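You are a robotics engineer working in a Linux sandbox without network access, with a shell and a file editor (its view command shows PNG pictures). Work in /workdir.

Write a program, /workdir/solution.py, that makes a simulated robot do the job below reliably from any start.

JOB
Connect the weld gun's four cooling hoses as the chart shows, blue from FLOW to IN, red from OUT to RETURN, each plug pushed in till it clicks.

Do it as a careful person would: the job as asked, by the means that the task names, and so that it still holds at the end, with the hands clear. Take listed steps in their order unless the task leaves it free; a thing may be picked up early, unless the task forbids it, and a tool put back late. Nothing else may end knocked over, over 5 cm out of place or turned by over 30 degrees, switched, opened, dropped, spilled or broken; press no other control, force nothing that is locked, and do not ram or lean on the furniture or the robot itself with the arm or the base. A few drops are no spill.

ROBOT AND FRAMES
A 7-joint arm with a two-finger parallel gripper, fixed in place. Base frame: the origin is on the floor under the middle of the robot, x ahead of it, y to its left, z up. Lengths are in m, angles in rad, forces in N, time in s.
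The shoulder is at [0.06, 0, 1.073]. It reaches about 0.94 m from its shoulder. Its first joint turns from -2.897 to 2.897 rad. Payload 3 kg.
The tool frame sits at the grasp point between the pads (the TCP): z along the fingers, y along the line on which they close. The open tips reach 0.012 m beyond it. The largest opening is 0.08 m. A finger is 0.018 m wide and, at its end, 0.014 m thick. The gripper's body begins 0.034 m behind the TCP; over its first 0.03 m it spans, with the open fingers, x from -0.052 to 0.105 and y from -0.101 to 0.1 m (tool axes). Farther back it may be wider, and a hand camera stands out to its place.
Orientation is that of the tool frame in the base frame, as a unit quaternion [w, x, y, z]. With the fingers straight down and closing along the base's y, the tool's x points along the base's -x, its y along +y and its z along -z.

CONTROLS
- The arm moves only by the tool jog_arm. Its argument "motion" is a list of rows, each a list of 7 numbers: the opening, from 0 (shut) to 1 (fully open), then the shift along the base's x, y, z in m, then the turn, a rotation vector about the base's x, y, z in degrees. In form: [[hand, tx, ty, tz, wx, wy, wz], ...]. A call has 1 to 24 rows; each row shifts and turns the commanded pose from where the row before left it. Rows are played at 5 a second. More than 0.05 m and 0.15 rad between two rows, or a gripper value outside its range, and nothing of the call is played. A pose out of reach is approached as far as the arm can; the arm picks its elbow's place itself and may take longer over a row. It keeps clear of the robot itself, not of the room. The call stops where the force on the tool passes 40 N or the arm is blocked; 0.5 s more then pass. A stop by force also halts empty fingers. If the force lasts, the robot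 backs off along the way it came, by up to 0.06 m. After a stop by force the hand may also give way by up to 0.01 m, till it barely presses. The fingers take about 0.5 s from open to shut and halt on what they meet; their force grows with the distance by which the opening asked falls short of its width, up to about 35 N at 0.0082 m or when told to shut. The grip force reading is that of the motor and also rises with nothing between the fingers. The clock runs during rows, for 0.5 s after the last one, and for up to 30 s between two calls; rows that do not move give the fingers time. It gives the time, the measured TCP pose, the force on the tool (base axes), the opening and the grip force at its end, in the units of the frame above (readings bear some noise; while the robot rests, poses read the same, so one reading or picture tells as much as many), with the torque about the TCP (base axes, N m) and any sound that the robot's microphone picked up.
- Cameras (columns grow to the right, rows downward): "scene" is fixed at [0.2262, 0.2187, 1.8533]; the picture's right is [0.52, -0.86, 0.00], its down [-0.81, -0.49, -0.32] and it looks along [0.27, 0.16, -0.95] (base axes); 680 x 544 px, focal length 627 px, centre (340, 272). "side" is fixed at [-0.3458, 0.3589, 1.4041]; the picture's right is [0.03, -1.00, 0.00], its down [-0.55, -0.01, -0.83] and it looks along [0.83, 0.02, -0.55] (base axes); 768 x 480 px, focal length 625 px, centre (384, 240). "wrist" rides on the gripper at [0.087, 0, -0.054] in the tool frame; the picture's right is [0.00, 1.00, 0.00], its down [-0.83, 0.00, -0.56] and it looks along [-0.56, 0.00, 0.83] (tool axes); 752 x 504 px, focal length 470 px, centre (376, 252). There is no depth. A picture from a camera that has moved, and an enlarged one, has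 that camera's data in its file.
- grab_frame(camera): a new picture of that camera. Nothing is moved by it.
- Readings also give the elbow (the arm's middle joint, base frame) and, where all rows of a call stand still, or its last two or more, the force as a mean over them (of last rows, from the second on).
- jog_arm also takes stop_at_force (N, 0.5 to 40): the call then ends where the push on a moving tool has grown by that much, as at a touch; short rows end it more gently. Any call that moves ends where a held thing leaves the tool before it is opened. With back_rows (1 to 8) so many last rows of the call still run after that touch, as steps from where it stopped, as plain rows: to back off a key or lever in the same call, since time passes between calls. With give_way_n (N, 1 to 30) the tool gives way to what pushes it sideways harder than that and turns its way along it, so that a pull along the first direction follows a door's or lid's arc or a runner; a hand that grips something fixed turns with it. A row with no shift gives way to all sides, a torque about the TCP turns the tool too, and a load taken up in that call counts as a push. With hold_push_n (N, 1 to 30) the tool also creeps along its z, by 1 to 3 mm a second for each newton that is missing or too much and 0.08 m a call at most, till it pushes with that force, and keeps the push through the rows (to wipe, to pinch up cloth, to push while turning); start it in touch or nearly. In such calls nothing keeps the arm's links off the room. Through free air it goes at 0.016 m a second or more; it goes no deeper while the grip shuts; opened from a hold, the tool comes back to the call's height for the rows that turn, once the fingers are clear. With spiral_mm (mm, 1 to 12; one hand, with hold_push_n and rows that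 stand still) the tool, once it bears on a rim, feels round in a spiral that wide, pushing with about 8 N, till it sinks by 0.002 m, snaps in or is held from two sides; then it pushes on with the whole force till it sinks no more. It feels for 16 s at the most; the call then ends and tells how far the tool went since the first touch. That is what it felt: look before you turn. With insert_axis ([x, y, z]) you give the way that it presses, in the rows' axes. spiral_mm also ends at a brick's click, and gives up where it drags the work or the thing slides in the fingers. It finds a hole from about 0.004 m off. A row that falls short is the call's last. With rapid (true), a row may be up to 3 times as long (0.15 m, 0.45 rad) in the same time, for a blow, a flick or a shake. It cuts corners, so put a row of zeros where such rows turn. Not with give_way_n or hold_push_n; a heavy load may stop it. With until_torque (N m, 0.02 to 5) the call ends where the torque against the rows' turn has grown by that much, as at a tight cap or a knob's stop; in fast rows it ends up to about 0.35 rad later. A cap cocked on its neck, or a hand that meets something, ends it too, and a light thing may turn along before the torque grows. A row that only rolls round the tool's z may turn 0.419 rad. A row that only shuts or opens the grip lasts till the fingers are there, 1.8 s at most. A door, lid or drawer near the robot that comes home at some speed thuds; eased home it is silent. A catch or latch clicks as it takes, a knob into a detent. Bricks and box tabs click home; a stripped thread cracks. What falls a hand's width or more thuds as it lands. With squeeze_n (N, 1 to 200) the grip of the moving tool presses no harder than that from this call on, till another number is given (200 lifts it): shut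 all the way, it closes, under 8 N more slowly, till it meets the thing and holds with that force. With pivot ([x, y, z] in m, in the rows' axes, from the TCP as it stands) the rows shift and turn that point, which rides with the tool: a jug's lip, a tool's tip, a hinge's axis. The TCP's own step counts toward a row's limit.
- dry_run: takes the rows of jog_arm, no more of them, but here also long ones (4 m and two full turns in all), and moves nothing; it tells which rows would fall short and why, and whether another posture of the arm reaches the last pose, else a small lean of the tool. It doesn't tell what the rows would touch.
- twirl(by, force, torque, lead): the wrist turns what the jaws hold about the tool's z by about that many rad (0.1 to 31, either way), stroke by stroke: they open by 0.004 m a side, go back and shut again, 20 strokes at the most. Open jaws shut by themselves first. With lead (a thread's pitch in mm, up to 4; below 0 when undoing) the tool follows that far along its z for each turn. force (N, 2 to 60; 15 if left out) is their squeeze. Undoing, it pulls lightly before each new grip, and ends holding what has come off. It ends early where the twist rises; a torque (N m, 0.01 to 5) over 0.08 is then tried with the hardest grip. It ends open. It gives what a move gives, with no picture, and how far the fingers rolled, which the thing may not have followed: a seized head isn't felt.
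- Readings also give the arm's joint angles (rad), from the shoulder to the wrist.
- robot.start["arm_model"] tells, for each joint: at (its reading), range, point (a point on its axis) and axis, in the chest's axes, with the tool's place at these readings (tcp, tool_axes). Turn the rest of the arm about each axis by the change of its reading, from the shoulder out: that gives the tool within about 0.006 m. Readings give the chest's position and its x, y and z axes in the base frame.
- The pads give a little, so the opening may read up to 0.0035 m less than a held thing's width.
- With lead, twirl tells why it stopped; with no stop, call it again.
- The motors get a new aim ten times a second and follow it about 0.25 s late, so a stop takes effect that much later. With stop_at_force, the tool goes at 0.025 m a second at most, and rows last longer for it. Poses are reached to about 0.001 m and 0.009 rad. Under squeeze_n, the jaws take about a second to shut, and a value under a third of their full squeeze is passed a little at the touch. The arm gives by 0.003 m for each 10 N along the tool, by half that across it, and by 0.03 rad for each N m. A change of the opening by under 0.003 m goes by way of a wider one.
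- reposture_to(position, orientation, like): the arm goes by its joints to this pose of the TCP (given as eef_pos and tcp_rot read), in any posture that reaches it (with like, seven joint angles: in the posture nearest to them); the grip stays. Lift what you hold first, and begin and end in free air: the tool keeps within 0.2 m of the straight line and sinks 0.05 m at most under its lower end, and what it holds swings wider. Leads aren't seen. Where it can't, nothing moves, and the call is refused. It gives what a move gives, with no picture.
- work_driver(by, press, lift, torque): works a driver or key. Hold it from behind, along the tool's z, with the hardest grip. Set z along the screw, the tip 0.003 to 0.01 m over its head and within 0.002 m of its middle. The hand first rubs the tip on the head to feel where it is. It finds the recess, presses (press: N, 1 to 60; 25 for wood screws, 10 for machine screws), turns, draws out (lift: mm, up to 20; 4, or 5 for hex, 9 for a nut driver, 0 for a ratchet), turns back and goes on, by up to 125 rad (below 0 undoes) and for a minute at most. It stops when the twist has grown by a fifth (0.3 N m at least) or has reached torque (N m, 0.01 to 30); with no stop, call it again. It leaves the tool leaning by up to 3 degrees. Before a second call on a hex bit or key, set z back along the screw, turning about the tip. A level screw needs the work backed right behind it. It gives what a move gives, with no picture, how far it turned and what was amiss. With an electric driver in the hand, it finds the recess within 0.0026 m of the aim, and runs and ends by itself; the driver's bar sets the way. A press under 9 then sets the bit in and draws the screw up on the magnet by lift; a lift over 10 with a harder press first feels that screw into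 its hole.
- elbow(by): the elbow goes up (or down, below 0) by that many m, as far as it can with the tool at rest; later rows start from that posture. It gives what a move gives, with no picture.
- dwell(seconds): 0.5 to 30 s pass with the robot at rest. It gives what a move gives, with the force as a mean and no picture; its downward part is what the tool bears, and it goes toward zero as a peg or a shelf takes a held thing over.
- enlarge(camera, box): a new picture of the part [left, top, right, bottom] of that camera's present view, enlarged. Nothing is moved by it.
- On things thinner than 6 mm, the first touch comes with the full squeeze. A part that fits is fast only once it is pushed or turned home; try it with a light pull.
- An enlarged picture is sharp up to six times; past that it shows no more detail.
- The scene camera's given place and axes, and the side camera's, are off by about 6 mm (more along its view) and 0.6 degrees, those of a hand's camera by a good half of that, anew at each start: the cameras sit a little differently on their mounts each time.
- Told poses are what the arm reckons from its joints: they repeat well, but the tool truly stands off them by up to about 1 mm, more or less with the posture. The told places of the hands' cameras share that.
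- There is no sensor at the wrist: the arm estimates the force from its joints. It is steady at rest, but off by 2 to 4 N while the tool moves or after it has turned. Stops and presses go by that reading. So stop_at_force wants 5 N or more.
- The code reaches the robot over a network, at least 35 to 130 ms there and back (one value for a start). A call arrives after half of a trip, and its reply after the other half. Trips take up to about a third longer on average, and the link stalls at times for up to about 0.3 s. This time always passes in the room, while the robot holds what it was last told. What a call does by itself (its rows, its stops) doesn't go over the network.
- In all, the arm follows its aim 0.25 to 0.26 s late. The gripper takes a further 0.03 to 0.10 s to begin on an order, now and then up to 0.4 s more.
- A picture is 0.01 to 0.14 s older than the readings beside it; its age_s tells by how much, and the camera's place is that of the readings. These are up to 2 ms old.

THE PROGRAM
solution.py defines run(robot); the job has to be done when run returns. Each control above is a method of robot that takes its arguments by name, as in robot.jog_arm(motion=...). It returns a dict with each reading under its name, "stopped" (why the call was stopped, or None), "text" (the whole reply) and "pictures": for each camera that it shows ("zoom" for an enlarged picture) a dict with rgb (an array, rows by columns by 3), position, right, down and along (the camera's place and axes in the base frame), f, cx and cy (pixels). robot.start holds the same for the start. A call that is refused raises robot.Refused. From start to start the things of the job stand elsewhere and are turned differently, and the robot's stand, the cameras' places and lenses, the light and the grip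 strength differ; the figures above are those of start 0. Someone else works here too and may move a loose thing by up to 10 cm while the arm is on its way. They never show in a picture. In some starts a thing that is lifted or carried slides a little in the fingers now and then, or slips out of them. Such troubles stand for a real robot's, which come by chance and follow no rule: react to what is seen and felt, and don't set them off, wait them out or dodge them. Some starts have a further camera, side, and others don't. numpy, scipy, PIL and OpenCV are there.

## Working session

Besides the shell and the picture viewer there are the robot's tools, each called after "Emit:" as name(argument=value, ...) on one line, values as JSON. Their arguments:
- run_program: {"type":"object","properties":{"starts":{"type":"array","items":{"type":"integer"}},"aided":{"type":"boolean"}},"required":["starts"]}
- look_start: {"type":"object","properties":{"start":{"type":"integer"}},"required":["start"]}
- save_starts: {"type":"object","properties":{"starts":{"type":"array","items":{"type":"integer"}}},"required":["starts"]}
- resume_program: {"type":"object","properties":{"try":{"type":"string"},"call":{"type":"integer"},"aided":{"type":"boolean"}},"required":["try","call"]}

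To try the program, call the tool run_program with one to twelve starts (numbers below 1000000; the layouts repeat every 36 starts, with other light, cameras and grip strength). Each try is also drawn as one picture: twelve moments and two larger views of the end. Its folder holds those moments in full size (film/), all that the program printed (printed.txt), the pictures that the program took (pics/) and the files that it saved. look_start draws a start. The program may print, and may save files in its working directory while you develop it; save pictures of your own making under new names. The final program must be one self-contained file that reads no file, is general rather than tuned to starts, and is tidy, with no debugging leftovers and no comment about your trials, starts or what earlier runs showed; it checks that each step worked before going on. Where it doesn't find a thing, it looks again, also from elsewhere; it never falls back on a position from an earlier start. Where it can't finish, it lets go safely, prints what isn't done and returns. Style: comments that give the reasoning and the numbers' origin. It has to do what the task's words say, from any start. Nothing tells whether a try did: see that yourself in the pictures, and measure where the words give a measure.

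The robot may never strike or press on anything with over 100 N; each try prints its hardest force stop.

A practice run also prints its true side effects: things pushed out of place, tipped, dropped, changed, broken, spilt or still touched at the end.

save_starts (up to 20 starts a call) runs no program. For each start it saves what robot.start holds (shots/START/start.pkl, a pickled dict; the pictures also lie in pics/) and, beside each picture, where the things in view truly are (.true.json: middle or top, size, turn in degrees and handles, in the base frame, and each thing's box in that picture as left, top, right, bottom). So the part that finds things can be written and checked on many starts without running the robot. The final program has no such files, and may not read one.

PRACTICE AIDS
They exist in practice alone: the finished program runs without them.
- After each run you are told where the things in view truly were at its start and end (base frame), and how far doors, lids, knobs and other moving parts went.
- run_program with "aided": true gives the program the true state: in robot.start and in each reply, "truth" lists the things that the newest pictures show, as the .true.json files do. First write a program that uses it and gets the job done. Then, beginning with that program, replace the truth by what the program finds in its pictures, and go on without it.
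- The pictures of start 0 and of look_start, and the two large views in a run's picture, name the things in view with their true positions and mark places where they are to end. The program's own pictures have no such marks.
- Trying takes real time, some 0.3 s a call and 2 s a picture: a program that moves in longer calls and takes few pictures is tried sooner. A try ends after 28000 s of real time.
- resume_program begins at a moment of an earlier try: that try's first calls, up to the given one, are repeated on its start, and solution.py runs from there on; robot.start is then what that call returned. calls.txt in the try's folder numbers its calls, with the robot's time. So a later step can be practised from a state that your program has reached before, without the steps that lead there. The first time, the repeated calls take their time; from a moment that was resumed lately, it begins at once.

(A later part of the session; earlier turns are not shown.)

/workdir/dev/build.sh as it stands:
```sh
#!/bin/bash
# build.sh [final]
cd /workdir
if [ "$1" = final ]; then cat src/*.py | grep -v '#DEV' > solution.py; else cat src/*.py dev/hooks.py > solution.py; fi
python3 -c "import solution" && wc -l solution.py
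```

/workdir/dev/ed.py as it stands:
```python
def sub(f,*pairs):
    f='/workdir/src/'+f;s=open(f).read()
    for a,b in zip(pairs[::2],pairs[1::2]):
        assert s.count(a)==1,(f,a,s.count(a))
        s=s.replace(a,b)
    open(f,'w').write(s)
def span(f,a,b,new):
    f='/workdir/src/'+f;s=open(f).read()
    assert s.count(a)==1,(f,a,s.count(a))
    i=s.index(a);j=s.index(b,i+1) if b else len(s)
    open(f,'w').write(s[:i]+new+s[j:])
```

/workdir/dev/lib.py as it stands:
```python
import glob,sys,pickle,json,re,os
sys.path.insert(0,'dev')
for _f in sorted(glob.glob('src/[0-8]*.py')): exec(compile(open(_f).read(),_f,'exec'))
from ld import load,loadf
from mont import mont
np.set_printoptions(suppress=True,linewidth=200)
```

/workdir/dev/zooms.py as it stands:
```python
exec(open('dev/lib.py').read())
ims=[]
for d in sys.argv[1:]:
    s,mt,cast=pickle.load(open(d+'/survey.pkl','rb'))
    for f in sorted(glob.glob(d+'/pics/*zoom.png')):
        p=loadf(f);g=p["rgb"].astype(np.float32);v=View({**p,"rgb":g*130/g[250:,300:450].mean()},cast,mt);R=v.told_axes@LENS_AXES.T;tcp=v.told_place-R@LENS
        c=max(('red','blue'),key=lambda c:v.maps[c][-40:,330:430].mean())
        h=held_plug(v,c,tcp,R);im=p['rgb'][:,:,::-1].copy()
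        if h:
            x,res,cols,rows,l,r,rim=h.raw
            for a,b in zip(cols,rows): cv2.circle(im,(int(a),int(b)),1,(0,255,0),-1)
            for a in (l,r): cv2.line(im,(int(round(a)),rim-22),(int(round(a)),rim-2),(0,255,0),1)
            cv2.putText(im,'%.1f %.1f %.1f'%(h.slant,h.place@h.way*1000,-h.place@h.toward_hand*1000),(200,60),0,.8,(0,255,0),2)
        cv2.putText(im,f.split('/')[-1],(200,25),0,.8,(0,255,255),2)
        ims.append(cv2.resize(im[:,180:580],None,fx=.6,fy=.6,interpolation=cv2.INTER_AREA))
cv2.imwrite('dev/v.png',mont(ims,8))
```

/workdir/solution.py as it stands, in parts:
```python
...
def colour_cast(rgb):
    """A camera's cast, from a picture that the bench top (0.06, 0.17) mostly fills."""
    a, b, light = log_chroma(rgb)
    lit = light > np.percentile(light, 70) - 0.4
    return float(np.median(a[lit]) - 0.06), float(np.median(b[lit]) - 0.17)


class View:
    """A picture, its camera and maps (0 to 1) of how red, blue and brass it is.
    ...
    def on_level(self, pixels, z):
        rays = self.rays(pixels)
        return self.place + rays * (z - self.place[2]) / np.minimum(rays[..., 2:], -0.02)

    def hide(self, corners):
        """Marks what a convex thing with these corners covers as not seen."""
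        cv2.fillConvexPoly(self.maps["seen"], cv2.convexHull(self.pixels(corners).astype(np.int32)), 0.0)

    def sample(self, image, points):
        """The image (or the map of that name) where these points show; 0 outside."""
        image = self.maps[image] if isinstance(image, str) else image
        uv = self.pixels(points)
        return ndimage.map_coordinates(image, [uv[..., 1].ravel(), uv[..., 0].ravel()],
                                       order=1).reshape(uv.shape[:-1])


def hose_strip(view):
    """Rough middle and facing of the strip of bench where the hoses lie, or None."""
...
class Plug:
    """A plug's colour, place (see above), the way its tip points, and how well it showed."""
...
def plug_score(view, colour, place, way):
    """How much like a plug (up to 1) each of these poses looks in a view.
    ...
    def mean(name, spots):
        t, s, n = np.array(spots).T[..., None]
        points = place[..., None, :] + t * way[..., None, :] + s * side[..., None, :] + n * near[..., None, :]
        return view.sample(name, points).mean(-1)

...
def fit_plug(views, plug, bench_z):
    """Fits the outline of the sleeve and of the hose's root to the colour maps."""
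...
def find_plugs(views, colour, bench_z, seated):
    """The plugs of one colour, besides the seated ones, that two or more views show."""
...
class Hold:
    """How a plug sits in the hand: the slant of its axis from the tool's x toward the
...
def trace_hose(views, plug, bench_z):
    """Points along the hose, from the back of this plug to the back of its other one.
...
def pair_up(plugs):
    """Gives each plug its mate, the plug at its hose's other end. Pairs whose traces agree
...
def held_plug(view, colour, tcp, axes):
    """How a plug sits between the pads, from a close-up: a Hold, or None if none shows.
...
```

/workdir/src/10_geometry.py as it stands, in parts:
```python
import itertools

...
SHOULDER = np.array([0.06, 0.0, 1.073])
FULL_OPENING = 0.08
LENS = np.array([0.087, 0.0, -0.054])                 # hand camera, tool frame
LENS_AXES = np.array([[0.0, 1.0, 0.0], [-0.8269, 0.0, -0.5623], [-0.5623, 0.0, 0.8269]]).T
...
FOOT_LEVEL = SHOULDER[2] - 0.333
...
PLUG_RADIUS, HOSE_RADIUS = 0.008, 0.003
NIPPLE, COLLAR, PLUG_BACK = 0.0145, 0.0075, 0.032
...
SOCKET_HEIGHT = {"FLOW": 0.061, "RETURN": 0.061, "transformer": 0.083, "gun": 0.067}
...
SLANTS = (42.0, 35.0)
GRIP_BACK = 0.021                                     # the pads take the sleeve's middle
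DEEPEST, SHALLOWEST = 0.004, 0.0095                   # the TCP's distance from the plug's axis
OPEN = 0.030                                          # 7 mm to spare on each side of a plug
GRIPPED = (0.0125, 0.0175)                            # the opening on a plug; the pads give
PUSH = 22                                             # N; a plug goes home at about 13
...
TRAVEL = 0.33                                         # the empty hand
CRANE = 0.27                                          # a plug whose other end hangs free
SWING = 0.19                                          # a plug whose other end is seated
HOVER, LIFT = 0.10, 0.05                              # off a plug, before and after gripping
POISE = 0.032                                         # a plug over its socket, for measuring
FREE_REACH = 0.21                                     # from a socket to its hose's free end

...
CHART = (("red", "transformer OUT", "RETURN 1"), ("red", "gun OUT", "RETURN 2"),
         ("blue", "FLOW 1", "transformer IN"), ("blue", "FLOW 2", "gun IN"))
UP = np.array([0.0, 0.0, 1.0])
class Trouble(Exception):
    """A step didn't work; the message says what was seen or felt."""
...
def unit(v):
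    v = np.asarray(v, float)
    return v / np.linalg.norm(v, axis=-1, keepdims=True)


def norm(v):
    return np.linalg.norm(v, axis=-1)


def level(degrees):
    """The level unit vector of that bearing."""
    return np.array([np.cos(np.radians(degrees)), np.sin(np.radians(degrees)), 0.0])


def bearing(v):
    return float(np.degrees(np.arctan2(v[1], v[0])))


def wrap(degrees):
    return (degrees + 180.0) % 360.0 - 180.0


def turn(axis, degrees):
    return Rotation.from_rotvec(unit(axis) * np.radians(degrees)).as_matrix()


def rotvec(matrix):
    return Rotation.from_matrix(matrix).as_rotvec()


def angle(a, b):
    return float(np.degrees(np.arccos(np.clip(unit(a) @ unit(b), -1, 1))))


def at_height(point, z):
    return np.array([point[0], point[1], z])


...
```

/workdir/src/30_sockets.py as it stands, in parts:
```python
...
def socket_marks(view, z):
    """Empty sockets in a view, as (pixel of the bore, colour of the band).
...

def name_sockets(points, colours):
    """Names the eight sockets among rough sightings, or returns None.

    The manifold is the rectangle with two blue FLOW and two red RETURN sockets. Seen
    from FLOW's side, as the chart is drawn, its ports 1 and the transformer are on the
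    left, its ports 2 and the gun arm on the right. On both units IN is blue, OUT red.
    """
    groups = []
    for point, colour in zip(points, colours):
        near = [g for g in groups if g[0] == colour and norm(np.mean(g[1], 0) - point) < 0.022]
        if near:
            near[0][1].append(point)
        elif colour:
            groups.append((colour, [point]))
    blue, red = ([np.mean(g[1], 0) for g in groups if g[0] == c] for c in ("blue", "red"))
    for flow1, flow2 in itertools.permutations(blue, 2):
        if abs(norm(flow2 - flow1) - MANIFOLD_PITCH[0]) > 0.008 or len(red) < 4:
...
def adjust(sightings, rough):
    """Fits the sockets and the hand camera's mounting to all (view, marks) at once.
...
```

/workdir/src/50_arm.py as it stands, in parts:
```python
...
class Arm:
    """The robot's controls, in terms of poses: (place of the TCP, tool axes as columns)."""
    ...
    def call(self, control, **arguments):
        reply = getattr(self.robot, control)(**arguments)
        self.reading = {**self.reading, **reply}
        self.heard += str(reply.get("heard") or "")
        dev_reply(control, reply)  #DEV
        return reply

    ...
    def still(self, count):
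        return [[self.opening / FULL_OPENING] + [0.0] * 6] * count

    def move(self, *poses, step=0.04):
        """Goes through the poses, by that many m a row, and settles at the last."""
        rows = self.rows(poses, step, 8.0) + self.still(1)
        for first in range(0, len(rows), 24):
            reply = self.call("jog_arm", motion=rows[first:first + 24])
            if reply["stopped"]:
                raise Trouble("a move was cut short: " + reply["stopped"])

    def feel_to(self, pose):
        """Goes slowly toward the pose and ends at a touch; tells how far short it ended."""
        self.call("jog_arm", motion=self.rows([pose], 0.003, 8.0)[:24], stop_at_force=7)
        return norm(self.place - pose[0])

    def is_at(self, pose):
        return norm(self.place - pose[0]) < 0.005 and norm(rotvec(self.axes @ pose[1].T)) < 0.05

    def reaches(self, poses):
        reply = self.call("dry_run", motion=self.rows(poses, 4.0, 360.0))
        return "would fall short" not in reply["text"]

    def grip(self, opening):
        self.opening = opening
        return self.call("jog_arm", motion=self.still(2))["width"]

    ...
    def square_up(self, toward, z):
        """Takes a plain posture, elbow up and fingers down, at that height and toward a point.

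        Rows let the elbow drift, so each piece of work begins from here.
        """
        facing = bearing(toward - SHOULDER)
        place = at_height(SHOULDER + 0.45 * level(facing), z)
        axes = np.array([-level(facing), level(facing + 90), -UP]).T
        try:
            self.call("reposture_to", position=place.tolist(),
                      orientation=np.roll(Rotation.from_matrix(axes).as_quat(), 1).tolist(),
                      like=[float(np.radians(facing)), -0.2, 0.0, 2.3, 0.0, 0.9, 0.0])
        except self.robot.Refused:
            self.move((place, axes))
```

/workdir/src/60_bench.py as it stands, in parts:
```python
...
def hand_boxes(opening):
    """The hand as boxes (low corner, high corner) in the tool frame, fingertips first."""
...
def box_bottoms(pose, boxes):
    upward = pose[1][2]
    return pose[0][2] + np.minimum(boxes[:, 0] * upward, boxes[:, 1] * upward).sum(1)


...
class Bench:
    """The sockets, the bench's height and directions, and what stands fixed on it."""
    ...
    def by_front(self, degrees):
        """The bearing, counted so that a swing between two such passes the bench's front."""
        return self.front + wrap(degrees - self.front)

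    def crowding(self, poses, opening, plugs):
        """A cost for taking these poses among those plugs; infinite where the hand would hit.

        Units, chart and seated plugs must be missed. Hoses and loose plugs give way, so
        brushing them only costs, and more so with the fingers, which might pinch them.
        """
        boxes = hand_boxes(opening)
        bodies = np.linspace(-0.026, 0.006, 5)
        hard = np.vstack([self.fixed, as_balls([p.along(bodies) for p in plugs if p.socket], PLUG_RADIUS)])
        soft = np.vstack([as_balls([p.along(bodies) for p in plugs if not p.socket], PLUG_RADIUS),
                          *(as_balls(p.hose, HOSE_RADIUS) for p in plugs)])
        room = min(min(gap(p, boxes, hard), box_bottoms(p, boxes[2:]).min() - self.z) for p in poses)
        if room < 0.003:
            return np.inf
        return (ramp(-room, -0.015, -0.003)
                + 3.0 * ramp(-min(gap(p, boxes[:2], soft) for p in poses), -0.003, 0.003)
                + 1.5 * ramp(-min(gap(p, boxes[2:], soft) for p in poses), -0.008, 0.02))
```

```bash
cd /workdir && python3 dev/zooms.py runs/009_start{3,1,2,4,10,14}; cut -c1-170 runs/009_start3/log.txt | head -30; grep -h -E "hold|SEAT|sides|picks" runs/009_start{1,14}/log.txt | cut -c1-150; wc -l src/*
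```

```text
survey [0.6024 0.3903 0.7402] -135.0 [ 1.8 -2.   5.1 -3.8  4.8 -1. ] 5 [-0.01  0.03]
== transformer OUT 19.7
  look 1 call 24
     0 red  [-440 -228    9] head -163 dip -1 sc 0.92 end [-112 -112    8] top 8 mate 1
     1 red  [ -81 -103    9] head 17 dip -2 sc 0.91 end [-409 -219    7] top 8 mate 0
     2 red  [ -53 -200   10] head 170 dip -4 sc 0.88 end [ 292 -245    1] top 8 mate None
     3 blue  [-118 -235    9] head -15 dip -0 sc 0.92 end [-455 -164    6] top 10 mate 4
     4 blue  [-489 -158    9] head 169 dip -1 sc 0.81 end [-149 -227    8] top 10 mate 3
     5 blue  [  79 -120    9] head -170 dip -2 sc 0.75 end [418 -53  13] top 13 mate None
   picks [(0, 42.0, 0, 0.0), (2, 42.0, 0, 0.0), (0, 35.0, 0, 0.7), (2, 35.0, 0, 0.7)]
   aim heading 130
   sides [(-160, 1.17), (-170, 1.19), (-150, 1.21), (-180, 1.25), (-140, 1.32), (-190, 1.35)]
   refit [-0.2 -0.5  0.7] 1.1 1.0
   hold 34 None 0.015 [1.  0.5 0.2 2.2 1.2 0.7 0.7]
no plug shows squarely between the pads
== transformer OUT 46.9
  look 2 call 43
     0 red  [-439 -244    8] head -158 dip -0 sc 0.92 end [-116 -114    8] top 8 mate 1
     1 red  [ -86 -104    9] head 18 dip -2 sc 0.91 end [-409 -233    8] top 8 mate 0
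     2 red  [ -53 -200   10] head 171 dip -5 sc 0.90 end [ 292 -245    1] top 8 mate None
     3 blue  [-115 -236    9] head -16 dip -2 sc 0.92 end [-460 -165    7] top 12 mate 4
     4 blue  [-491 -159    8] head 168 dip -2 sc 0.78 end [-150 -225    8] top 12 mate 3
     5 blue  [  80 -119    9] head -171 dip -3 sc 0.77 end [416 -61  28] top 28 mate None
   picks [(0, 42.0, 0, 0.0), (2, 42.0, 0, 0.0), (0, 35.0, 0, 0.7), (2, 35.0, 0, 0.7)]
   aim heading 130
   sides [(-160, 1.17), (-170, 1.19), (-150, 1.21), (-180, 1.25), (-140, 1.32), (-190, 1.35)]
   refit [-0.3 -0.3  0.3] 0.7 1.0
   hold 53 None 0.015 [1.  0.5 0.2 2.2 1.1 0.7 0.7]
no plug shows squarely between the pads
== transformer OUT 74.1
   picks []
   picks [(0, 42.0, 0, 2.07), (1, 42.0, 0, 2.33), (0, 35.0, 0, 2.7), (1, 35.0, 0, 2.7)]
   sides [(-160, 1.25), (-170, 1.28), (-150, 1.28), (-180, 1.35), (-140, 1.38), (-190, 1.46)]
   hold 42 slant 39.3 back 21.1 shallow 8.0 y -0.6 res 0.47 0.0148 [ 0.7  0.6  0.2  2.1 -1.   1.1 -0.6]
   sides [(-160, 1.23), (-170, 1.25), (-150, 1.26), (-180, 1.33), (-140, 1.36), (-190, 1.44)]
   hold 47 slant 40.2 back 20.1 shallow 7.9 y -0.0 res 0.36 0.0148 [-1.1 -1.3  2.   1.5  0.2  1.   1.6]
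      call 49 jog_arm stopped in row 4: it sank and bears again, or is held from two sides; the commanded pose i {'heard': 'snap'} [-3.6, -0.1, 1.8]
   SEAT transformer OUT [ 0.4  0.4 -0.5] [-0.0005, 0.0, -0.009] [-3.6, -0.1, 1.8]
   picks [(1, 42.0, 0, 0.0), (2, 42.0, 0, 0.0), (1, 35.0, 0, 0.7), (2, 35.0, 0, 0.7)]
   sides [(-160, 1.13), (-170, 1.14), (-150, 1.17), (-180, 1.2), (-140, 1.29), (-190, 1.29)]
   hold 34 slant 41.5 back 21.3 shallow 6.7 y 0.3 res 0.31 0.015 [0.9 0.5 0.2 2.2 1.2 0.6 0.8]
   sides [(-160, 1.11), (-170, 1.13), (-150, 1.16), (-180, 1.18), (-140, 1.28), (-190, 1.28)]
   hold 38 slant 39.5 back 20.1 shallow 8.6 y 0.3 res 0.11 0.0148 [ 2.   1.2 -1.2  1.8  0.3  0.7  1.4]
      call 40 jog_arm stopped in row 4: it sank and bears again, or is held from two sides; the commanded pose i {'heard': 'snap'} [-1.7, 0.5, -2.4]
   SEAT transformer OUT [ 1.  -0.8 -0.6] [0.0, 0.0, -0.0097] [-1.7, 0.5, -2.4]
  103 src/10_geometry.py
   81 src/20_view.py
  106 src/30_sockets.py
  131 src/40_plugs.py
   21 src/42_hold.py
  103 src/45_hoses.py
   79 src/50_arm.py
   97 src/60_bench.py
  341 src/70_job.py
 1062 total
```

View /workdir/dev/v.png

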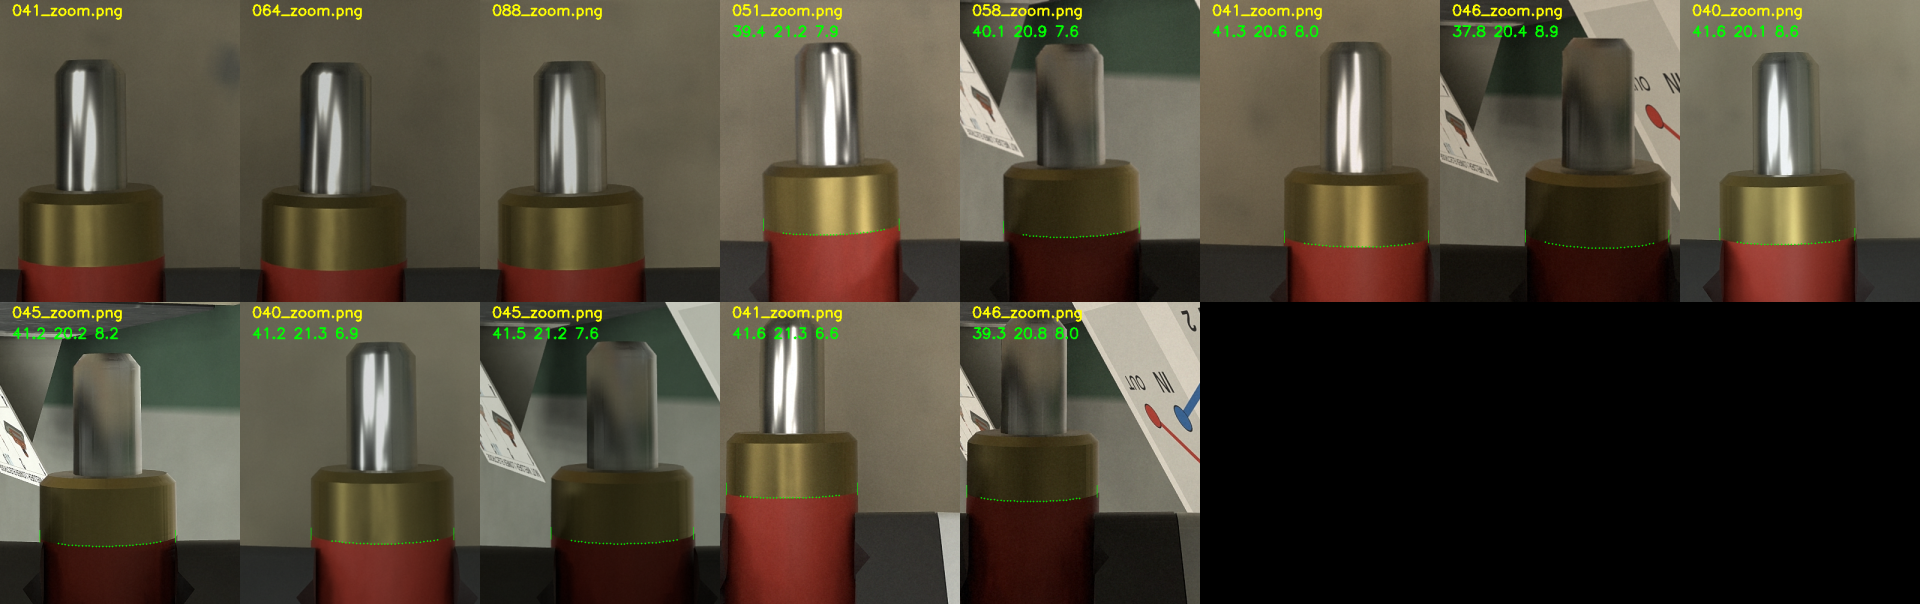

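```bash
cd /workdir && cat > src/65_eyes.py <<'E'
# ------------------------------------------------------------------- looking
class Eyes:
    """Takes the hand camera round, and tells what its pictures show."""

    def __init__(self, arm):
        self.arm = arm
        self.cast, self.mount = (0.0, 0.0), np.zeros(6)
        self.views = []                   # of the latest look round

    def view(self, picture):
        return View(picture, self.cast, self.mount)

    def look(self, target, offset, facing):
        """A picture of the target from that offset, with its lower edge on that bearing."""
        eye = target + offset
        out = at_height(eye - SHOULDER, 0.0)
        eye = eye + unit(out) * (np.clip(norm(out), 0.24, 0.56) - norm(out))      # in easy reach
        along = unit(target - eye)
        right = unit(np.cross(along, np.cross(level(facing + 90), along)))
        axes = np.array([right, np.cross(along, right), along]).T @ LENS_AXES.T
        self.arm.opening = FULL_OPENING
        self.arm.move((eye - axes @ LENS, axes), step=0.048)
        return self.arm.picture()

    def first_looks(self):
        """Pictures to look for the hoses in: the fixed cameras', then the hand's all round."""
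        for camera in ("scene", "side"):
            if camera in self.arm.robot.start["pictures"]:
                yield self.arm.picture(camera)
        for facing in (0, 45, -45, 90, -90):
            target = at_height(SHOULDER + 0.55 * level(facing), FOOT_LEVEL)
            self.arm.square_up(target, FOOT_LEVEL + TRAVEL)
            yield self.look(target, 0.5 * UP - 0.2 * level(facing), facing)

    def survey(self):
        """Finds and measures the sockets, which stand behind the hoses; returns the Bench."""
        z, sightings = FOOT_LEVEL + SOCKET_HEIGHT["gun"], []
        for first in self.first_looks():
            strip = hose_strip(View(first, colour_cast(first["rgb"])))
            if strip is None:
                continue
            middle, facing = strip
            ahead, right = level(facing), level(facing - 90)
            self.arm.square_up(middle, FOOT_LEVEL + TRAVEL)
            for spots in (((-0.17, 0.12), (0, 0.12), (0.17, 0.12)), ((0.3, 0.2), (0, 0.2), (-0.3, 0.2))):
                pictures = [self.look(middle + u * right + v * ahead, 0.4 * UP - 0.2 * ahead, facing)
                            for u, v in spots]
                self.cast = colour_cast(pictures[1]["rgb"])
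                sightings += [(view, socket_marks(view, z)) for view in map(self.view, pictures)]
                marks = [(view.on_level(pixel, z), colour) for view, found in sightings for pixel, colour in found]
                rough = name_sockets(marks)
                if rough is not None:
                    return self.measure_sockets(Bench(rough), sightings, z)
        raise Trouble("the sockets weren't found")

    def measure_sockets(self, rough, sightings, z):
        """Adds close views from both sides till three or more agree on every socket."""
        for spread in (55, 30):
            for u, side, rise in ((0.1, 1, 58), (-0.1, 1, 58), (0, 0, 42), (-0.1, -1, 58), (0.1, -1, 58)):
                toward = rough.front + side * spread
                offset = 0.3 * turn(level(toward - 90), rise) @ level(toward)
                view = self.view(self.look(at_height(rough.point(u, 0), z), offset, toward + 180))
                sightings.append((view, socket_marks(view, z)))
            sockets, self.mount, support = adjust(sightings, rough.sockets)
            dev_survey(self, Bench(sockets), support)  #DEV
            if support >= 3:
                return Bench(sockets)
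        raise Trouble("a socket showed in too few views to be measured")

    def look_round(self, bench, rightward):
        """Adds three views of that part of the bench, from the corners of a triangle."""
        arm, focus = self.arm, bench.point(rightward, -0.08, 0.06)
        arm.square_up(focus, bench.z + TRAVEL)
        for offset in ((-0.16, -0.27, 0.42), (0.0, -0.10, 0.48), (0.16, -0.27, 0.42)):
            view = self.view(self.look(focus, bench.point(*offset) - bench.middle, bench.front + 180))
            for low, high in hand_boxes(FULL_OPENING)[:4]:
                view.hide(arm.place + np.array(list(itertools.product(*zip(low, high)))) @ arm.axes.T)
            self.views.append(view)
        arm.square_up(focus, bench.z + TRAVEL)

    def plugs(self, bench, seated):
        """The seated plugs and all others in the latest views, with their hoses and mates."""
        plugs = seated + [p for c in ("red", "blue") for p in find_plugs(self.views, c, bench.z, seated)]
        for plug in plugs:
            plug.hose = trace_hose(self.views, plug, bench.z)
        pair_up(plugs)
        dev_plugs(self, bench, plugs)  #DEV
        return plugs

    def is_gone(self, plug):
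        """Whether the latest views have this plug's place in frame, and none shows it there."""
        scores = [plug_score(v, plug.colour, plug.place, plug.way) for v in self.views
                  if v.sample("seen", plug.along(np.array([0.0, -0.04]))).min() > 0.99]
        print("      gone?", plug.socket, np.round(scores, 2)) if scores and max(scores) < 0.6 else 0  #DEV
        return len(scores) > 1 and max(scores) < 0.3

    def second_look(self, bench, plug):
        """The plug as it shows from just above it, or None if it has been moved."""
        view = self.view(self.arm.picture())
        earlier = [v for v in self.views if plug_score(v, plug.colour, plug.place, plug.way) > 0.5]
        found = fit_plug([view] + earlier, plug, bench.z)
        found.hose, found.mate = plug.hose, plug.mate
        print("   refit", ((found.place - plug.place) * 1000).round(1), round(angle(plug.way, found.way), 1), plug_score(view, found.colour, found.place, found.way))  #DEV
        there = plug_score(view, found.colour, found.place, found.way) > 0.25
        return found if there and norm(found.place - plug.place) < 0.005 else None

    def hold(self, colour):
        """How the plug sits in the hand, from an enlarged picture of the pads' tips."""
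        arm, camera = self.arm, self.views[-1]
        usual = Hold(SLANTS[0])
        seam = (usual.place - COLLAR * usual.way - LENS) @ LENS_AXES - self.mount[:3]
        box = camera.centre + camera.f * (seam[:2] + np.outer([-1, 1], [0.030, 0.020])) / seam[2]
        box = np.clip(box, 0, camera.yellow.shape[::-1]).astype(int).ravel().tolist()
        picture = arm.call("enlarge", camera="wrist", box=box)["pictures"]["zoom"]
        # An upright plug is in the hand's shade: brighten it, so that its colours tell.
        rgb = np.asarray(picture["rgb"], np.float32)
        rows, columns = (slice(size * 2 // 5, size * 3 // 5) for size in rgb.shape[:2])
        view = self.view({**picture, "rgb": rgb * (130 / max(rgb[rows, columns].mean(), 10))})
        hold = held_plug(view, colour, arm.place, arm.axes)
        dev_hold(self, hold)  #DEV
        if hold is None or not ON_PLUG[0] < arm.reading["width"] < ON_PLUG[1]:
            raise Trouble("no plug shows squarely between the pads")
        return hold


E
cat > src/68_plan.py <<'E'
# ------------------------------------------------------------------ planning
def stance(place, heading, dip, side):
    """A held plug's place and attitude (see Hold.pose) as one vector, so they can be blended."""
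    return np.r_[place, heading, dip, side]


def between(stances):
    """The stances after the first, with halfway ones, so that no turn is over 180 degrees."""
    return [a + (b - a) * share for a, b in zip(stances, stances[1:]) for share in (0.5, 1.0)]


def retreat(side):
    """The open hand's way off a seated plug: out to its own side, from under the hoses."""
    return 0.09 * level(side) + 0.05 * UP


class Pick:
    """A way to take a plug: at that slant in the hand, and spun about its axis by that much."""

    def __init__(self, bench, plug, slant, spin):
        self.plug, self.spin, self.cost = plug, spin, 0.0
        place, heading, dip = plug.place, bearing(plug.way), 90 - angle(plug.way, -UP)
        if abs(dip) < 10 and abs(plug.along(-0.018)[2] - bench.z - PLUG_RADIUS) < 0.003:
            place, dip = at_height(place, bench.z + PLUG_RADIUS), 0.0             # it lies flat
        elif dip > 80 and len(plug.hose):
            heading, dip = bearing(place - plug.hose[len(plug.hose) // 2]), 90.0  # it stands
        # The last joint's range is centred on the camera 45 degrees off the robot's bearing.
        centre = bench.by_front(bearing(SHOULDER - place)) + 45
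        side = centre + wrap(heading + spin - centre)
        self.begin = stance(place, side - spin, dip, side)
        # Take the plug as deep between the pads as the bench lets the fingertips go.
        deep = Hold(slant, DEEPEST)
        pose = deep.pose(self.begin)
        sunk = max(bench.z - box_bottoms(pose, hand_boxes(OPEN)[:2]).min(), 0)
        shallow = DEEPEST + sunk / max(pose[1][2] @ deep.toward_hand, 0.01)
        self.hold = Hold(slant, shallow)
        self.place, self.axes = self.hold.pose(self.begin)
        self.possible = shallow < SHALLOWEST and angle(self.axes[:, 2], -UP) < 65
        closing = self.axes[:, 1]         # coming in across it, no finger sweeps the plug
        self.way_out = unit(UP - closing * closing[2] + 0.5 * self.axes @ self.hold.toward_hand)
        self.way_in = [(at_height(self.pose(HOVER)[0], bench.z + TRAVEL), self.axes), self.pose(HOVER)]
        self.lifted = self.begin + stance(LIFT * UP, 0, 0, 0)

    def pose(self, off=0.0):
        return self.place + self.way_out * off, self.axes


class Planner:
    """Chooses grips and ways among the plugs and hoses as they were last seen."""

    def __init__(self, arm, bench, plugs):
        self.arm, self.bench, self.plugs = arm, bench, plugs

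    def others(self, plug):
        """What is in the way of work on this plug's hose: the other hoses, and its seated end."""
        own = [p for p in (plug, plug.mate) if p is not None]
        return ([p for p in self.plugs if p not in own]
                + [Plug(p.colour, p.place, p.way, p.socket) for p in own if p.socket])

    def picks(self, plug, others, slants=SLANTS, spins=range(-120, 121, 15)):
        """The ways to take this plug that leave the hand room, each with its cost."""
        found = [Pick(self.bench, plug, slant, spin) for slant in slants for spin in spins]
        found = [pick for pick in found if pick.possible]
        for pick in found:
            pick.cost = (self.bench.crowding([pick.pose(off) for off in (0, 0.02, 0.05, HOVER)], others)
                         + abs(slants[0] - pick.hold.slant) / 10 + (pick.spin / 90) ** 2)
        return [pick for pick in found if pick.cost < np.inf]

    def lay_bearing(self, first, second, others):
        """The bearing on which to leave a hose's free end while its other one is in `first`:
        in the open in front of the units, even if it strays, and toward the second socket."""
        bench = self.bench
        toward = bench.by_front(bearing(bench.sockets[second] - bench.sockets[first]))

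        def cost(aim):
            total = abs(aim - toward) / 90
            for way in aim + np.array([-15, 0, 15]):
                place = at_height(bench.sockets[first] + FREE_REACH * level(way), bench.z + 0.013)
                total += min(bench.crowding([Hold(SLANTS[0]).pose(stance(place, way, 45, way))], others), 5) / 3
            return total

        return min(bench.front + np.sign(toward - bench.front) * np.arange(20, 61, 10), key=cost)

    def turns_about(self, first, last):
        """Whether a hanging hose passes the units' side as its plug's heading goes first to last."""
        return (first - self.bench.front) * (last - self.bench.front) < 0

    def carry(self, pick, socket, heading, side):
        """Stances from the pick to just over the socket, where the hose is to come in on
        that heading. The spin (side less heading) never passes 180 degrees on the way,
        for there the hand would sweep its own hose along."""
        bench, goal, mate = self.bench, self.bench.sockets[socket], pick.plug.mate
        place, (first, _, first_side) = pick.lifted[:3], pick.lifted[3:]
        last = side - wrap(side - heading)

        def high(point, height, *attitude):
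            return stance(at_height(point, bench.z + height), *attitude)

        if mate is not None and mate.socket:
            # Go round the seated end by the front, and come in from the hand's side.
            near = goal + 0.06 * level(side)
            halfway = np.mean([bench.by_front(bearing(p - mate.place)) for p in (place, near)])
            way = [high(place, SWING, first, 50, first_side),
                   high(mate.place + 0.18 * level(halfway), SWING, (first + last) / 2, 55, (first_side + side) / 2),
                   high(near, SWING, last, 60, side)]
        else:
            way = [high(place - 0.08 * level(first), CRANE, first, 40, first_side)]
            if self.turns_about(first, last):
                # Turn well in front of the units, the hose hanging steeply so that it misses them.
                spot = bench.point(((place + goal) / 2 - bench.middle) @ bench.right, -0.25)
                way += [high(spot, CRANE + 0.08, first, 15, first),
                        high(spot, CRANE + 0.08, last, 25, (last + side) / 2)]
            # Set the hanging end down at its place first, then go on to the socket.
            near = goal - (FREE_REACH - HANG_REACH) * level(last) + 0.02 * level(side)
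            way += [high(near, CRANE, last, 55, side), high(near, 0.16, last, 70, side)]
        return [pick.lifted, *way, stance(goal + POISE * UP, last, 90, side)]

    def route(self, pick, hold, socket, heading, lead=()):
        """The carry with most room at the socket that the arm can follow after the poses in
        `lead`, or None."""
        bench, goal, others = self.bench, self.bench.sockets[socket], self.others(pick.plug)
        options = []
        for side in bench.front + np.arange(-100, 101, 10):
            spin = abs(wrap(side - heading))
            if spin <= 130:               # with more, the hand would stand in its own hose's way
                stances = self.carry(pick, socket, heading, side)
                home = hold.pose(stance(goal, 0, 90, side))
                poses = [*map(hold.pose, between(stances[-2:])), home, (home[0] + retreat(side) / 2, home[1])]
                cost = (bench.crowding(poses, others) + 0.5 * (spin / 90) ** 4
                        + 0.5 * (wrap(side - bearing(SHOULDER - goal)) / 90) ** 2)
                options.append((cost, stances, (home[0] - 0.005 * UP, home[1])))
        options = sorted((o for o in options if o[0] < np.inf), key=lambda o: o[0])
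        print("   heading", round(wrap(heading - bench.front - 90)), "sides", [(round(s[-1][5] - bench.front - 90), round(float(c), 2)) for c, s, _ in options[:6]])  #DEV
        for _, stances, pressed in options[:6]:
            if self.arm.reaches([*lead, *map(hold.pose, between(stances)), pressed]):
                return stances
        return None

    def draws(self, plug, partner):
        """Ways to draw this plug's hose into the open, best first, as (pick, end stance).

        The upright hand takes the hose itself; it fits where the slanting one doesn't. A
        loose hose goes to the strip in front, a half-seated one round its socket.
        """
        bench, others, found = self.bench, self.others(plug), []
        aim = plug.socket and self.lay_bearing(plug.socket, partner, others)
        count = len(plug.hose)
        for k in range(count // 2 if plug.socket else 2, count - 2, 2):
            point, along = plug.hose[k], unit(plug.hose[k + 1] - plug.hose[k - 1])
            if point[2] < bench.z + 0.01:
                point, along = at_height(point, bench.z + 0.004), level(bearing(along))
            for flip in (0, 180):
                way = -along if flip else along
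                for pick in self.picks(Plug(plug.colour, point + GRIP_BACK * way, way), others, (0, 20, 40), (0,)):
                    _, _, _, heading, dip, side = pick.begin
                    if plug.socket:
                        end = plug.place + FREE_REACH * k / count * level(aim)
                        height, swing = 0.03 + 0.24 * (1 - k / count), wrap(aim - heading - flip)
                        pick.cost += 2 * (1 - k / count)
                    else:
                        end = bench.point(np.clip((point - bench.middle) @ bench.right, -0.3, 0.3), -0.2)
                        height, swing = 0.012, wrap(2 * (bench.front + 90 - heading)) / 2
                        pick.cost += 4 * min(k, count - k) / count
                    end = at_height(end, bench.z + height) + turn(UP, swing) @ way * GRIP_BACK
                    found.append((pick, stance(end, heading + swing, dip, side + swing)))
        return found


E
cat > src/70_job.py <<'E'
# ----------------------------------------------------------------------- job
class Job:
    def __init__(self, robot):
        self.arm = Arm(robot)
        self.eyes = Eyes(self.arm)
        self.bench = None
        self.clicked = set()              # sockets whose plug was heard to click home
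        self.misses = []                  # places where a grip came to nothing
        self.trail = []                   # poses that the thing in the hand has come along

    def work(self):
        """Seats plug after plug, each from a fresh look, so a step that fails is planned anew."""
        self.bench = self.eyes.survey()
        for _ in range(30):               # eight plugs, and room for moved and dropped ones
            try:
                step = self.next_step()
                if step is None or "pop" in self.arm.heard:       # a plug pops as it is pulled out
                    self.arm.heard = ""
                    self.eyes.views = []
                    self.look_round(0.0)
                    if step is None:
                        return
                else:
                    print("==", step, self.arm.reading["time"])  #DEV
                    self.connect(*step)
            except Trouble as trouble:
                print("trying again:", trouble)
                self.let_go()

    def next_step(self):
        """(colour, socket, the socket for its hose's other end); half-seated hoses first."""
        steps = [(colour, socket, partner) for colour, *pair in CHART
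                 for socket, partner in (pair, pair[::-1]) if socket not in self.clicked]
        return min(steps, key=lambda step: step[2] not in self.clicked, default=None)

    def look_round(self, rightward):
        """Looks at that part of the bench, checks the seated plugs and returns a Planner."""
        self.eyes.look_round(self.bench, rightward)
        seated = [Plug(colour, self.bench.sockets[name], -UP, name)
                  for colour, *pair in CHART for name in pair if name in self.clicked]
        gone = {plug.socket for plug in seated if self.eyes.is_gone(plug)}
        if gone:
            self.clicked -= gone
            raise Trouble("no plug shows any more in " + ", ".join(sorted(gone)))
        return Planner(self.arm, self.bench, self.eyes.plugs(self.bench, seated))

    def missed(self, place):
        return sum(norm(place - miss) < 0.02 for miss in self.misses)

    def connect(self, colour, socket, partner):
        """Seats in the socket the free end of the partner's hose, or an end of a loose one."""
        bench, anchored = self.bench, partner in self.clicked
        inward = bench.by_front(bearing(bench.sockets[socket] - bench.sockets[partner]))
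        # A free end lies between its two sockets. Of loose plugs, one that already points the
        # way the hose is to come in needn't be turned about; the outer ones have most room.
        middle = ((bench.sockets[socket] + bench.sockets[partner]) / 2 - bench.middle) @ bench.right
        first = middle if anchored else 0.2 * np.sign(inward - bench.front)
        self.eyes.views = []
        for rightward, limit in ((first, 6.0 if anchored else 1.5), (-first, 9.0)):
            planner = self.look_round(rightward)
            ends = [p for p in planner.plugs if p.colour == colour and not p.socket
                    and (p.mate and p.mate.socket) == (partner if anchored else None)]
            picks = [pick for p in ends if self.missed(p.place) < 2 for pick in planner.picks(p, planner.others(p))]
            for pick in picks:
                pick.cost += 2 * self.missed(pick.plug.place)
                pick.cost += 2 * (not anchored and planner.turns_about(pick.begin[3], inward))
            print("   picks", [(planner.plugs.index(p.plug), p.hold.slant, p.spin, round(float(p.cost), 2)) for p in sorted(picks, key=lambda p: p.cost)[:6]])  #DEV
            for pick in sorted((p for p in picks if p.cost < limit), key=lambda p: p.cost)[:12]:
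                lead = [*pick.way_in, pick.pose(), pick.hold.pose(pick.lifted)]
                if self.arm.reaches(lead):
                    heading = inward if anchored else 180 + planner.lay_bearing(socket, partner,
                                                                                planner.others(pick.plug))
                    if planner.route(pick, pick.hold, socket, heading, lead):
                        return self.fetch(planner, pick, socket, heading)
        hoses = [p for p in planner.plugs if p.socket == partner] if anchored else ends
        return self.draw_out(planner, hoses, socket)

    def fetch(self, planner, pick, socket, heading):
        """Takes the plug, after a last look in case it was moved, and carries and seats it."""
        arm = self.arm
        arm.opening = OPEN
        arm.move(*pick.way_in)
        plug = self.eyes.second_look(self.bench, pick.plug)
        self.misses.append(pick.plug.place)               # till it is seated
        if plug is None:
            raise Trouble("the plug is no longer where it was seen")
        pick = Pick(self.bench, plug, pick.hold.slant, pick.spin)
        self.take(pick, ON_PLUG)
        hold = self.eyes.hold(plug.colour)
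        stances = planner.route(pick, hold, socket, heading)
        if stances is None:
            raise Trouble("the plug sits in the hand so that it can't be seated")
        self.carry([hold.pose(s) for s in between(stances)])
        self.seat(plug.colour, socket, stances[-1][5], planner.others(pick.plug))
        self.misses = []

    def take(self, pick, widths):
        arm = self.arm
        arm.move(pick.pose(0.03), step=0.015)
        if arm.feel_to(pick.pose()) > 0.004:
            raise Trouble("the hand met something on its way down")
        if not widths[0] < arm.grip(0.0) < widths[1]:
            raise Trouble("the fingers shut to %.1f mm, not on one plug or hose" % (arm.reading["width"] * 1000))
        self.trail = [pick.pose()]
        self.carry([pick.hold.pose(pick.lifted)])

    def carry(self, poses):
        self.trail += poses
        self.arm.move(*poses, step=0.025)

    def seat(self, colour, socket, side, others):
        """Stands the held plug over the socket, pushes it in till it clicks and leaves it."""
        arm, goal = self.arm, self.bench.sockets[socket]

        def upright(height):
            return hold.pose(stance(goal + height * UP, 0, 90, side))

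        for _ in range(3):
            hold = self.eyes.hold(colour)                 # anew, for it may have slid in the pads
            if self.bench.crowding([upright(0.0)], others, least=0.0005) == np.inf:
                raise Trouble("the plug has slid so that the hand has no room at " + socket)
            arm.move(upright(NIPPLE + 0.004), step=0.005)
            earlier = len(arm.heard)
            reply = arm.call("jog_arm", motion=arm.still(4), hold_push_n=PUSH, spiral_mm=5, insert_axis=[0, 0, -1])
            print("   SEAT", socket, ((arm.place + arm.axes @ hold.place - goal) * 1000).round(1), reply.get("the tool went since the first touch"), reply["force"])  #DEV
            if "snap" in arm.heard[earlier:].rpartition("pop")[2]:
                self.clicked.add(socket)
                self.trail = []
                arm.grip(OPEN)
                arm.move((arm.place + retreat(side), arm.axes), step=0.02)
                return self.rise()
            if arm.reading["width"] < ON_PLUG[0]:
                raise Trouble("the plug left the fingers at " + socket)
            arm.move((arm.place + NIPPLE * UP, arm.axes), upright(POISE), step=0.005)
        raise Trouble("the plug didn't click into " + socket)

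    def draw_out(self, planner, plugs, socket):
        """Moves one of these plugs' hoses into the open, since no plug can be taken as it lies."""
        arm = self.arm
        draws = [draw for plug in plugs for draw in planner.draws(plug, socket)]
        for pick, end in sorted(draws, key=lambda d: d[0].cost + 2 * self.missed(d[0].plug.place))[:20]:
            z = max(pick.begin[2], end[2], self.bench.z + 0.04) + 0.08            # clears the units
            poses = [pick.hold.pose(np.r_[at_height(s, z), s[3:]]) for s in (pick.begin, (pick.begin + end) / 2, end)]
            poses.append(pick.hold.pose(end + stance(0.02 * UP, 0, 0, 0)))
            if arm.reaches([*pick.way_in, pick.pose(), *poses, pick.hold.pose(end)]):
                print("draw", uvh(self.bench, pick.begin[:3]), pick.begin[3:].round(), uvh(self.bench, end[:3]), end[3:].round(), pick.hold.slant, pick.cost)  #DEV
                self.misses.append(pick.plug.place)
                arm.opening = OPEN
                arm.move(*pick.way_in)
                self.take(pick, ON_HOSE)
                self.carry(poses)
                arm.feel_to(pick.hold.pose(end))
                self.trail = []
                return self.let_go()
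        raise Trouble("no hose for %s can be seen where the hand can take it" % socket)

    def let_go(self):
        """Takes what the hand still holds back to where it lay, opens and goes up clear."""
        arm, trail = self.arm, self.trail
        self.trail = []
        if trail and arm.reading["width"] > ON_HOSE[0]:
            here = int(np.argmin([norm(place - arm.place) + 0.1 * norm(rotvec(axes @ arm.axes.T))
                                  for place, axes in trail]))
            with contextlib.suppress(Trouble):
                arm.move(*trail[here:0:-1], step=0.025)
                arm.feel_to((trail[0][0] + 0.003 * UP, trail[0][1]))
        arm.grip(max(OPEN, arm.opening))
        with contextlib.suppress(Trouble):
            if arm.place[2] < self.bench.z + CRANE:
                arm.move((arm.place - 0.06 * arm.axes[:, 2] + 0.02 * UP, arm.axes), step=0.015)
            self.rise()

    def rise(self):
        place = self.arm.place
        self.arm.move((at_height(place, max(place[2], self.bench.z + TRAVEL)), self.arm.axes), step=0.03)


def run(robot):
    job = Job(robot)
    try:
        job.work()
    except Trouble as trouble:
        print("giving up:", trouble)
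    left = ["%s hose %s - %s" % hose for hose in CHART if not job.clicked.issuperset(hose[1:])]
    print("not done: " + "; ".join(left) if left else "all four hoses are connected")
E
python3 - <<'E'
exec(open('/workdir/dev/ed.py').read())
sub('10_geometry.py','import itertools','import contextlib\nimport itertools',
 'GRIPPED = (0.0125, 0.0175)                            # the opening on a plug; the pads give',
 'ON_PLUG, ON_HOSE = (0.0125, 0.0175), (0.001, 0.009)   # what the opening reads; the pads give',
 "FREE_REACH = 0.21                                     # from a socket to its hose's free end",
 "HANG_REACH = 0.13                                     # from a held plug to its hose's hanging end\nFREE_REACH = 0.22                                     # from a socket to where that end is left")
sub('30_sockets.py','def name_sockets(points, colours):','def name_sockets(marks):','for point, colour in zip(points, colours):','for point, colour in marks:','among rough sightings,','among rough sightings (point, colour),')
sub('60_bench.py','def crowding(self, poses, opening, plugs):','def crowding(self, poses, plugs, least=0.003):','boxes = hand_boxes(opening)','boxes = hand_boxes(OPEN)','if room < 0.003:','if room < least:')
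sub('50_arm.py','''        reply = getattr(self.robot, control)(**arguments)
''','''        try:
            reply = getattr(self.robot, control)(**arguments)
        except self.robot.Refused as refusal:
            raise Trouble("%s was refused: %s" % (control, refusal)) from refusal
''','except self.robot.Refused:\n            self.move','except Trouble:\n            self.move',
'''        reply = self.call("dry_run", motion=self.rows(poses, 4.0, 360.0))
        return "would fall short" not in reply["text"]
''','''        try:
            return "would fall short" not in self.call("dry_run", motion=self.rows(poses, 4.0, 360.0))["text"]
        except Trouble:                   # a way too long to be tried is too long to be taken
            print("dry refused")  #DEV
            return False
''')
span('50_arm.py','    def is_at(','    def reaches(','')
E
cat > dev/hooks.py <<'E'


import pickle
np.set_printoptions(suppress=True, linewidth=200)
_N = [0]
def dev_reply(control, r):
    _N[0] += 1
    extra = {k: v for k, v in r.items() if k in ('heard',) or 'reach' in k}
    if control == 'dry_run':
        if 'would fall short' in r['text']: print('      dry', _N[0], r['text'][:110].replace('\n', ' '))
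    elif (r.get('stopped') and 'sank' not in r['stopped']) or (extra and extra != {'heard': 'snap'}):
        print('      call', _N[0], r.get('time'), control, (r.get('stopped') or '')[:90], extra, r.get('force'), r.get('eef_pos'))
    elif control == 'jog_arm' and norm(r['force']) > 11 and not r.get('stopped'):
        print('      call', _N[0], 'force', r['force'])
def uvh(b, p): return (np.array([b.right, b.ahead, UP]) @ (p - b.middle) * 1000).round().astype(int)
def dev_survey(eyes, b, support):
    print(' survey', b.middle.round(4), round(b.front, 1), (eyes.mount * 1000).round(1), support, np.round(eyes.cast, 2))
    pickle.dump((b.sockets, eyes.mount, eyes.cast), open('survey.pkl', 'wb'))
_K = [0]
def dev_plugs(eyes, b, plugs):
    _K[0] += 1
    print('  look', _K[0], 'call', _N[0])
    for i, p in enumerate(plugs):
        if p.socket and p.mate and p.mate.socket: continue
        print('    ', i, p.colour, p.socket or '%s head %.0f dip %.0f sc %.2f' % (uvh(b, p.place), wrap(bearing(p.way) - b.front - 90), 90 - angle(p.way, -UP), p.score), *(('mate', plugs.index(p.mate)) if p.mate else ('end', uvh(b, p.hose[-1]))))
    if eyes.arm is not None:
        pickle.dump(([p.socket for p in plugs if p.socket], [v.told_place for v in eyes.views], [(p.colour, p.place, p.way, p.socket, p.hose) for p in plugs]), open('look%02d.pkl' % _K[0], 'wb'))
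def dev_hold(eyes, h):
    print('   hold', _N[0], h and 'slant %.1f back %.1f shallow %.1f y %.1f res %.2f' % (h.slant, h.place @ h.way * 1000, -h.place @ h.toward_hand * 1000, h.raw[0][1] * 1000, h.raw[1]), eyes.arm.reading['width'], np.round(eyes.arm.reading['joint angles'], 1))
_run = run
def run(robot):
    import io
    buf = io.StringIO()
    try:
        with contextlib.redirect_stdout(buf): _run(robot)
    finally:
        open('log.txt', 'w').write(buf.getvalue())
        print('\n'.join([l[:110] for l in buf.getvalue().split('\n') if l[:1] not in ' ='][-8:]))
E
echo "exec(open('dev/hooks.py').read())" >> dev/lib.py
dev/build.sh; python3 -m pyflakes solution.py 2>&1 | head
```

```text
1242 solution.py
python3.13: No module named pyflakes
```

Emit:
run_program(starts=[3])

```text
start 3: the program ran to its end; ended at 448 s after 261 calls; force stops 0; side effects: none; picture: runs/010_start3/film.png
truly, at the start (base frame, m): blue hose middle [0.253, 0.469, 0.746]; blue hose plug middle [0.15, 0.616, 0.748], turned -144.0 degrees; blue hose plug middle [0.349, 0.315, 0.748], turned 33.0 degrees; red hose middle [0.302, 0.458, 0.744]; red hose plug middle [0.138, 0.535, 0.748], turned -115.0 degrees; red hose plug middle [0.465, 0.379, 0.748], turned -115.0 degrees; blue hose middle [0.732, 0.143, 0.744]; blue hose plug middle [0.582, 0.244, 0.748], turned -123.0 degrees; blue hose plug middle [0.882, 0.041, 0.748], turned -123.0 degrees; red hose middle [0.538, 0.135, 0.744]; red hose plug middle [0.429, 0.279, 0.748], turned -142.0 degrees; red hose plug middle [0.646, -0.01, 0.748], turned -142.0 degrees
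truly, at the end (base frame, m): blue hose middle [0.518, 0.477, 0.91]; blue hose plug middle [0.486, 0.547, 0.831], turned 144.0 degrees; blue hose plug middle [0.554, 0.393, 0.809], turned 82.0 degrees; red hose middle [0.526, 0.477, 0.91]; red hose plug middle [0.443, 0.504, 0.831], turned 152.0 degrees; red hose plug middle [0.6, 0.439, 0.809], turned 103.0 degrees; blue hose middle [0.648, 0.334, 0.906]; blue hose plug middle [0.605, 0.342, 0.809], turned -146.0 degrees; blue hose plug middle [0.705, 0.285, 0.815], turned 25.0 degrees; red hose middle [0.688, 0.327, 0.901]; red hose plug middle [0.65, 0.387, 0.809], turned -149.0 degrees; red hose plug middle [0.745, 0.245, 0.815], turned 113.0 degrees
draw [ 147 -106    4] [-32.   0. -32.] [ 148 -200   12] [-45.   0. -45.] 0 1.5522979962956311
all four hoses are connected
```

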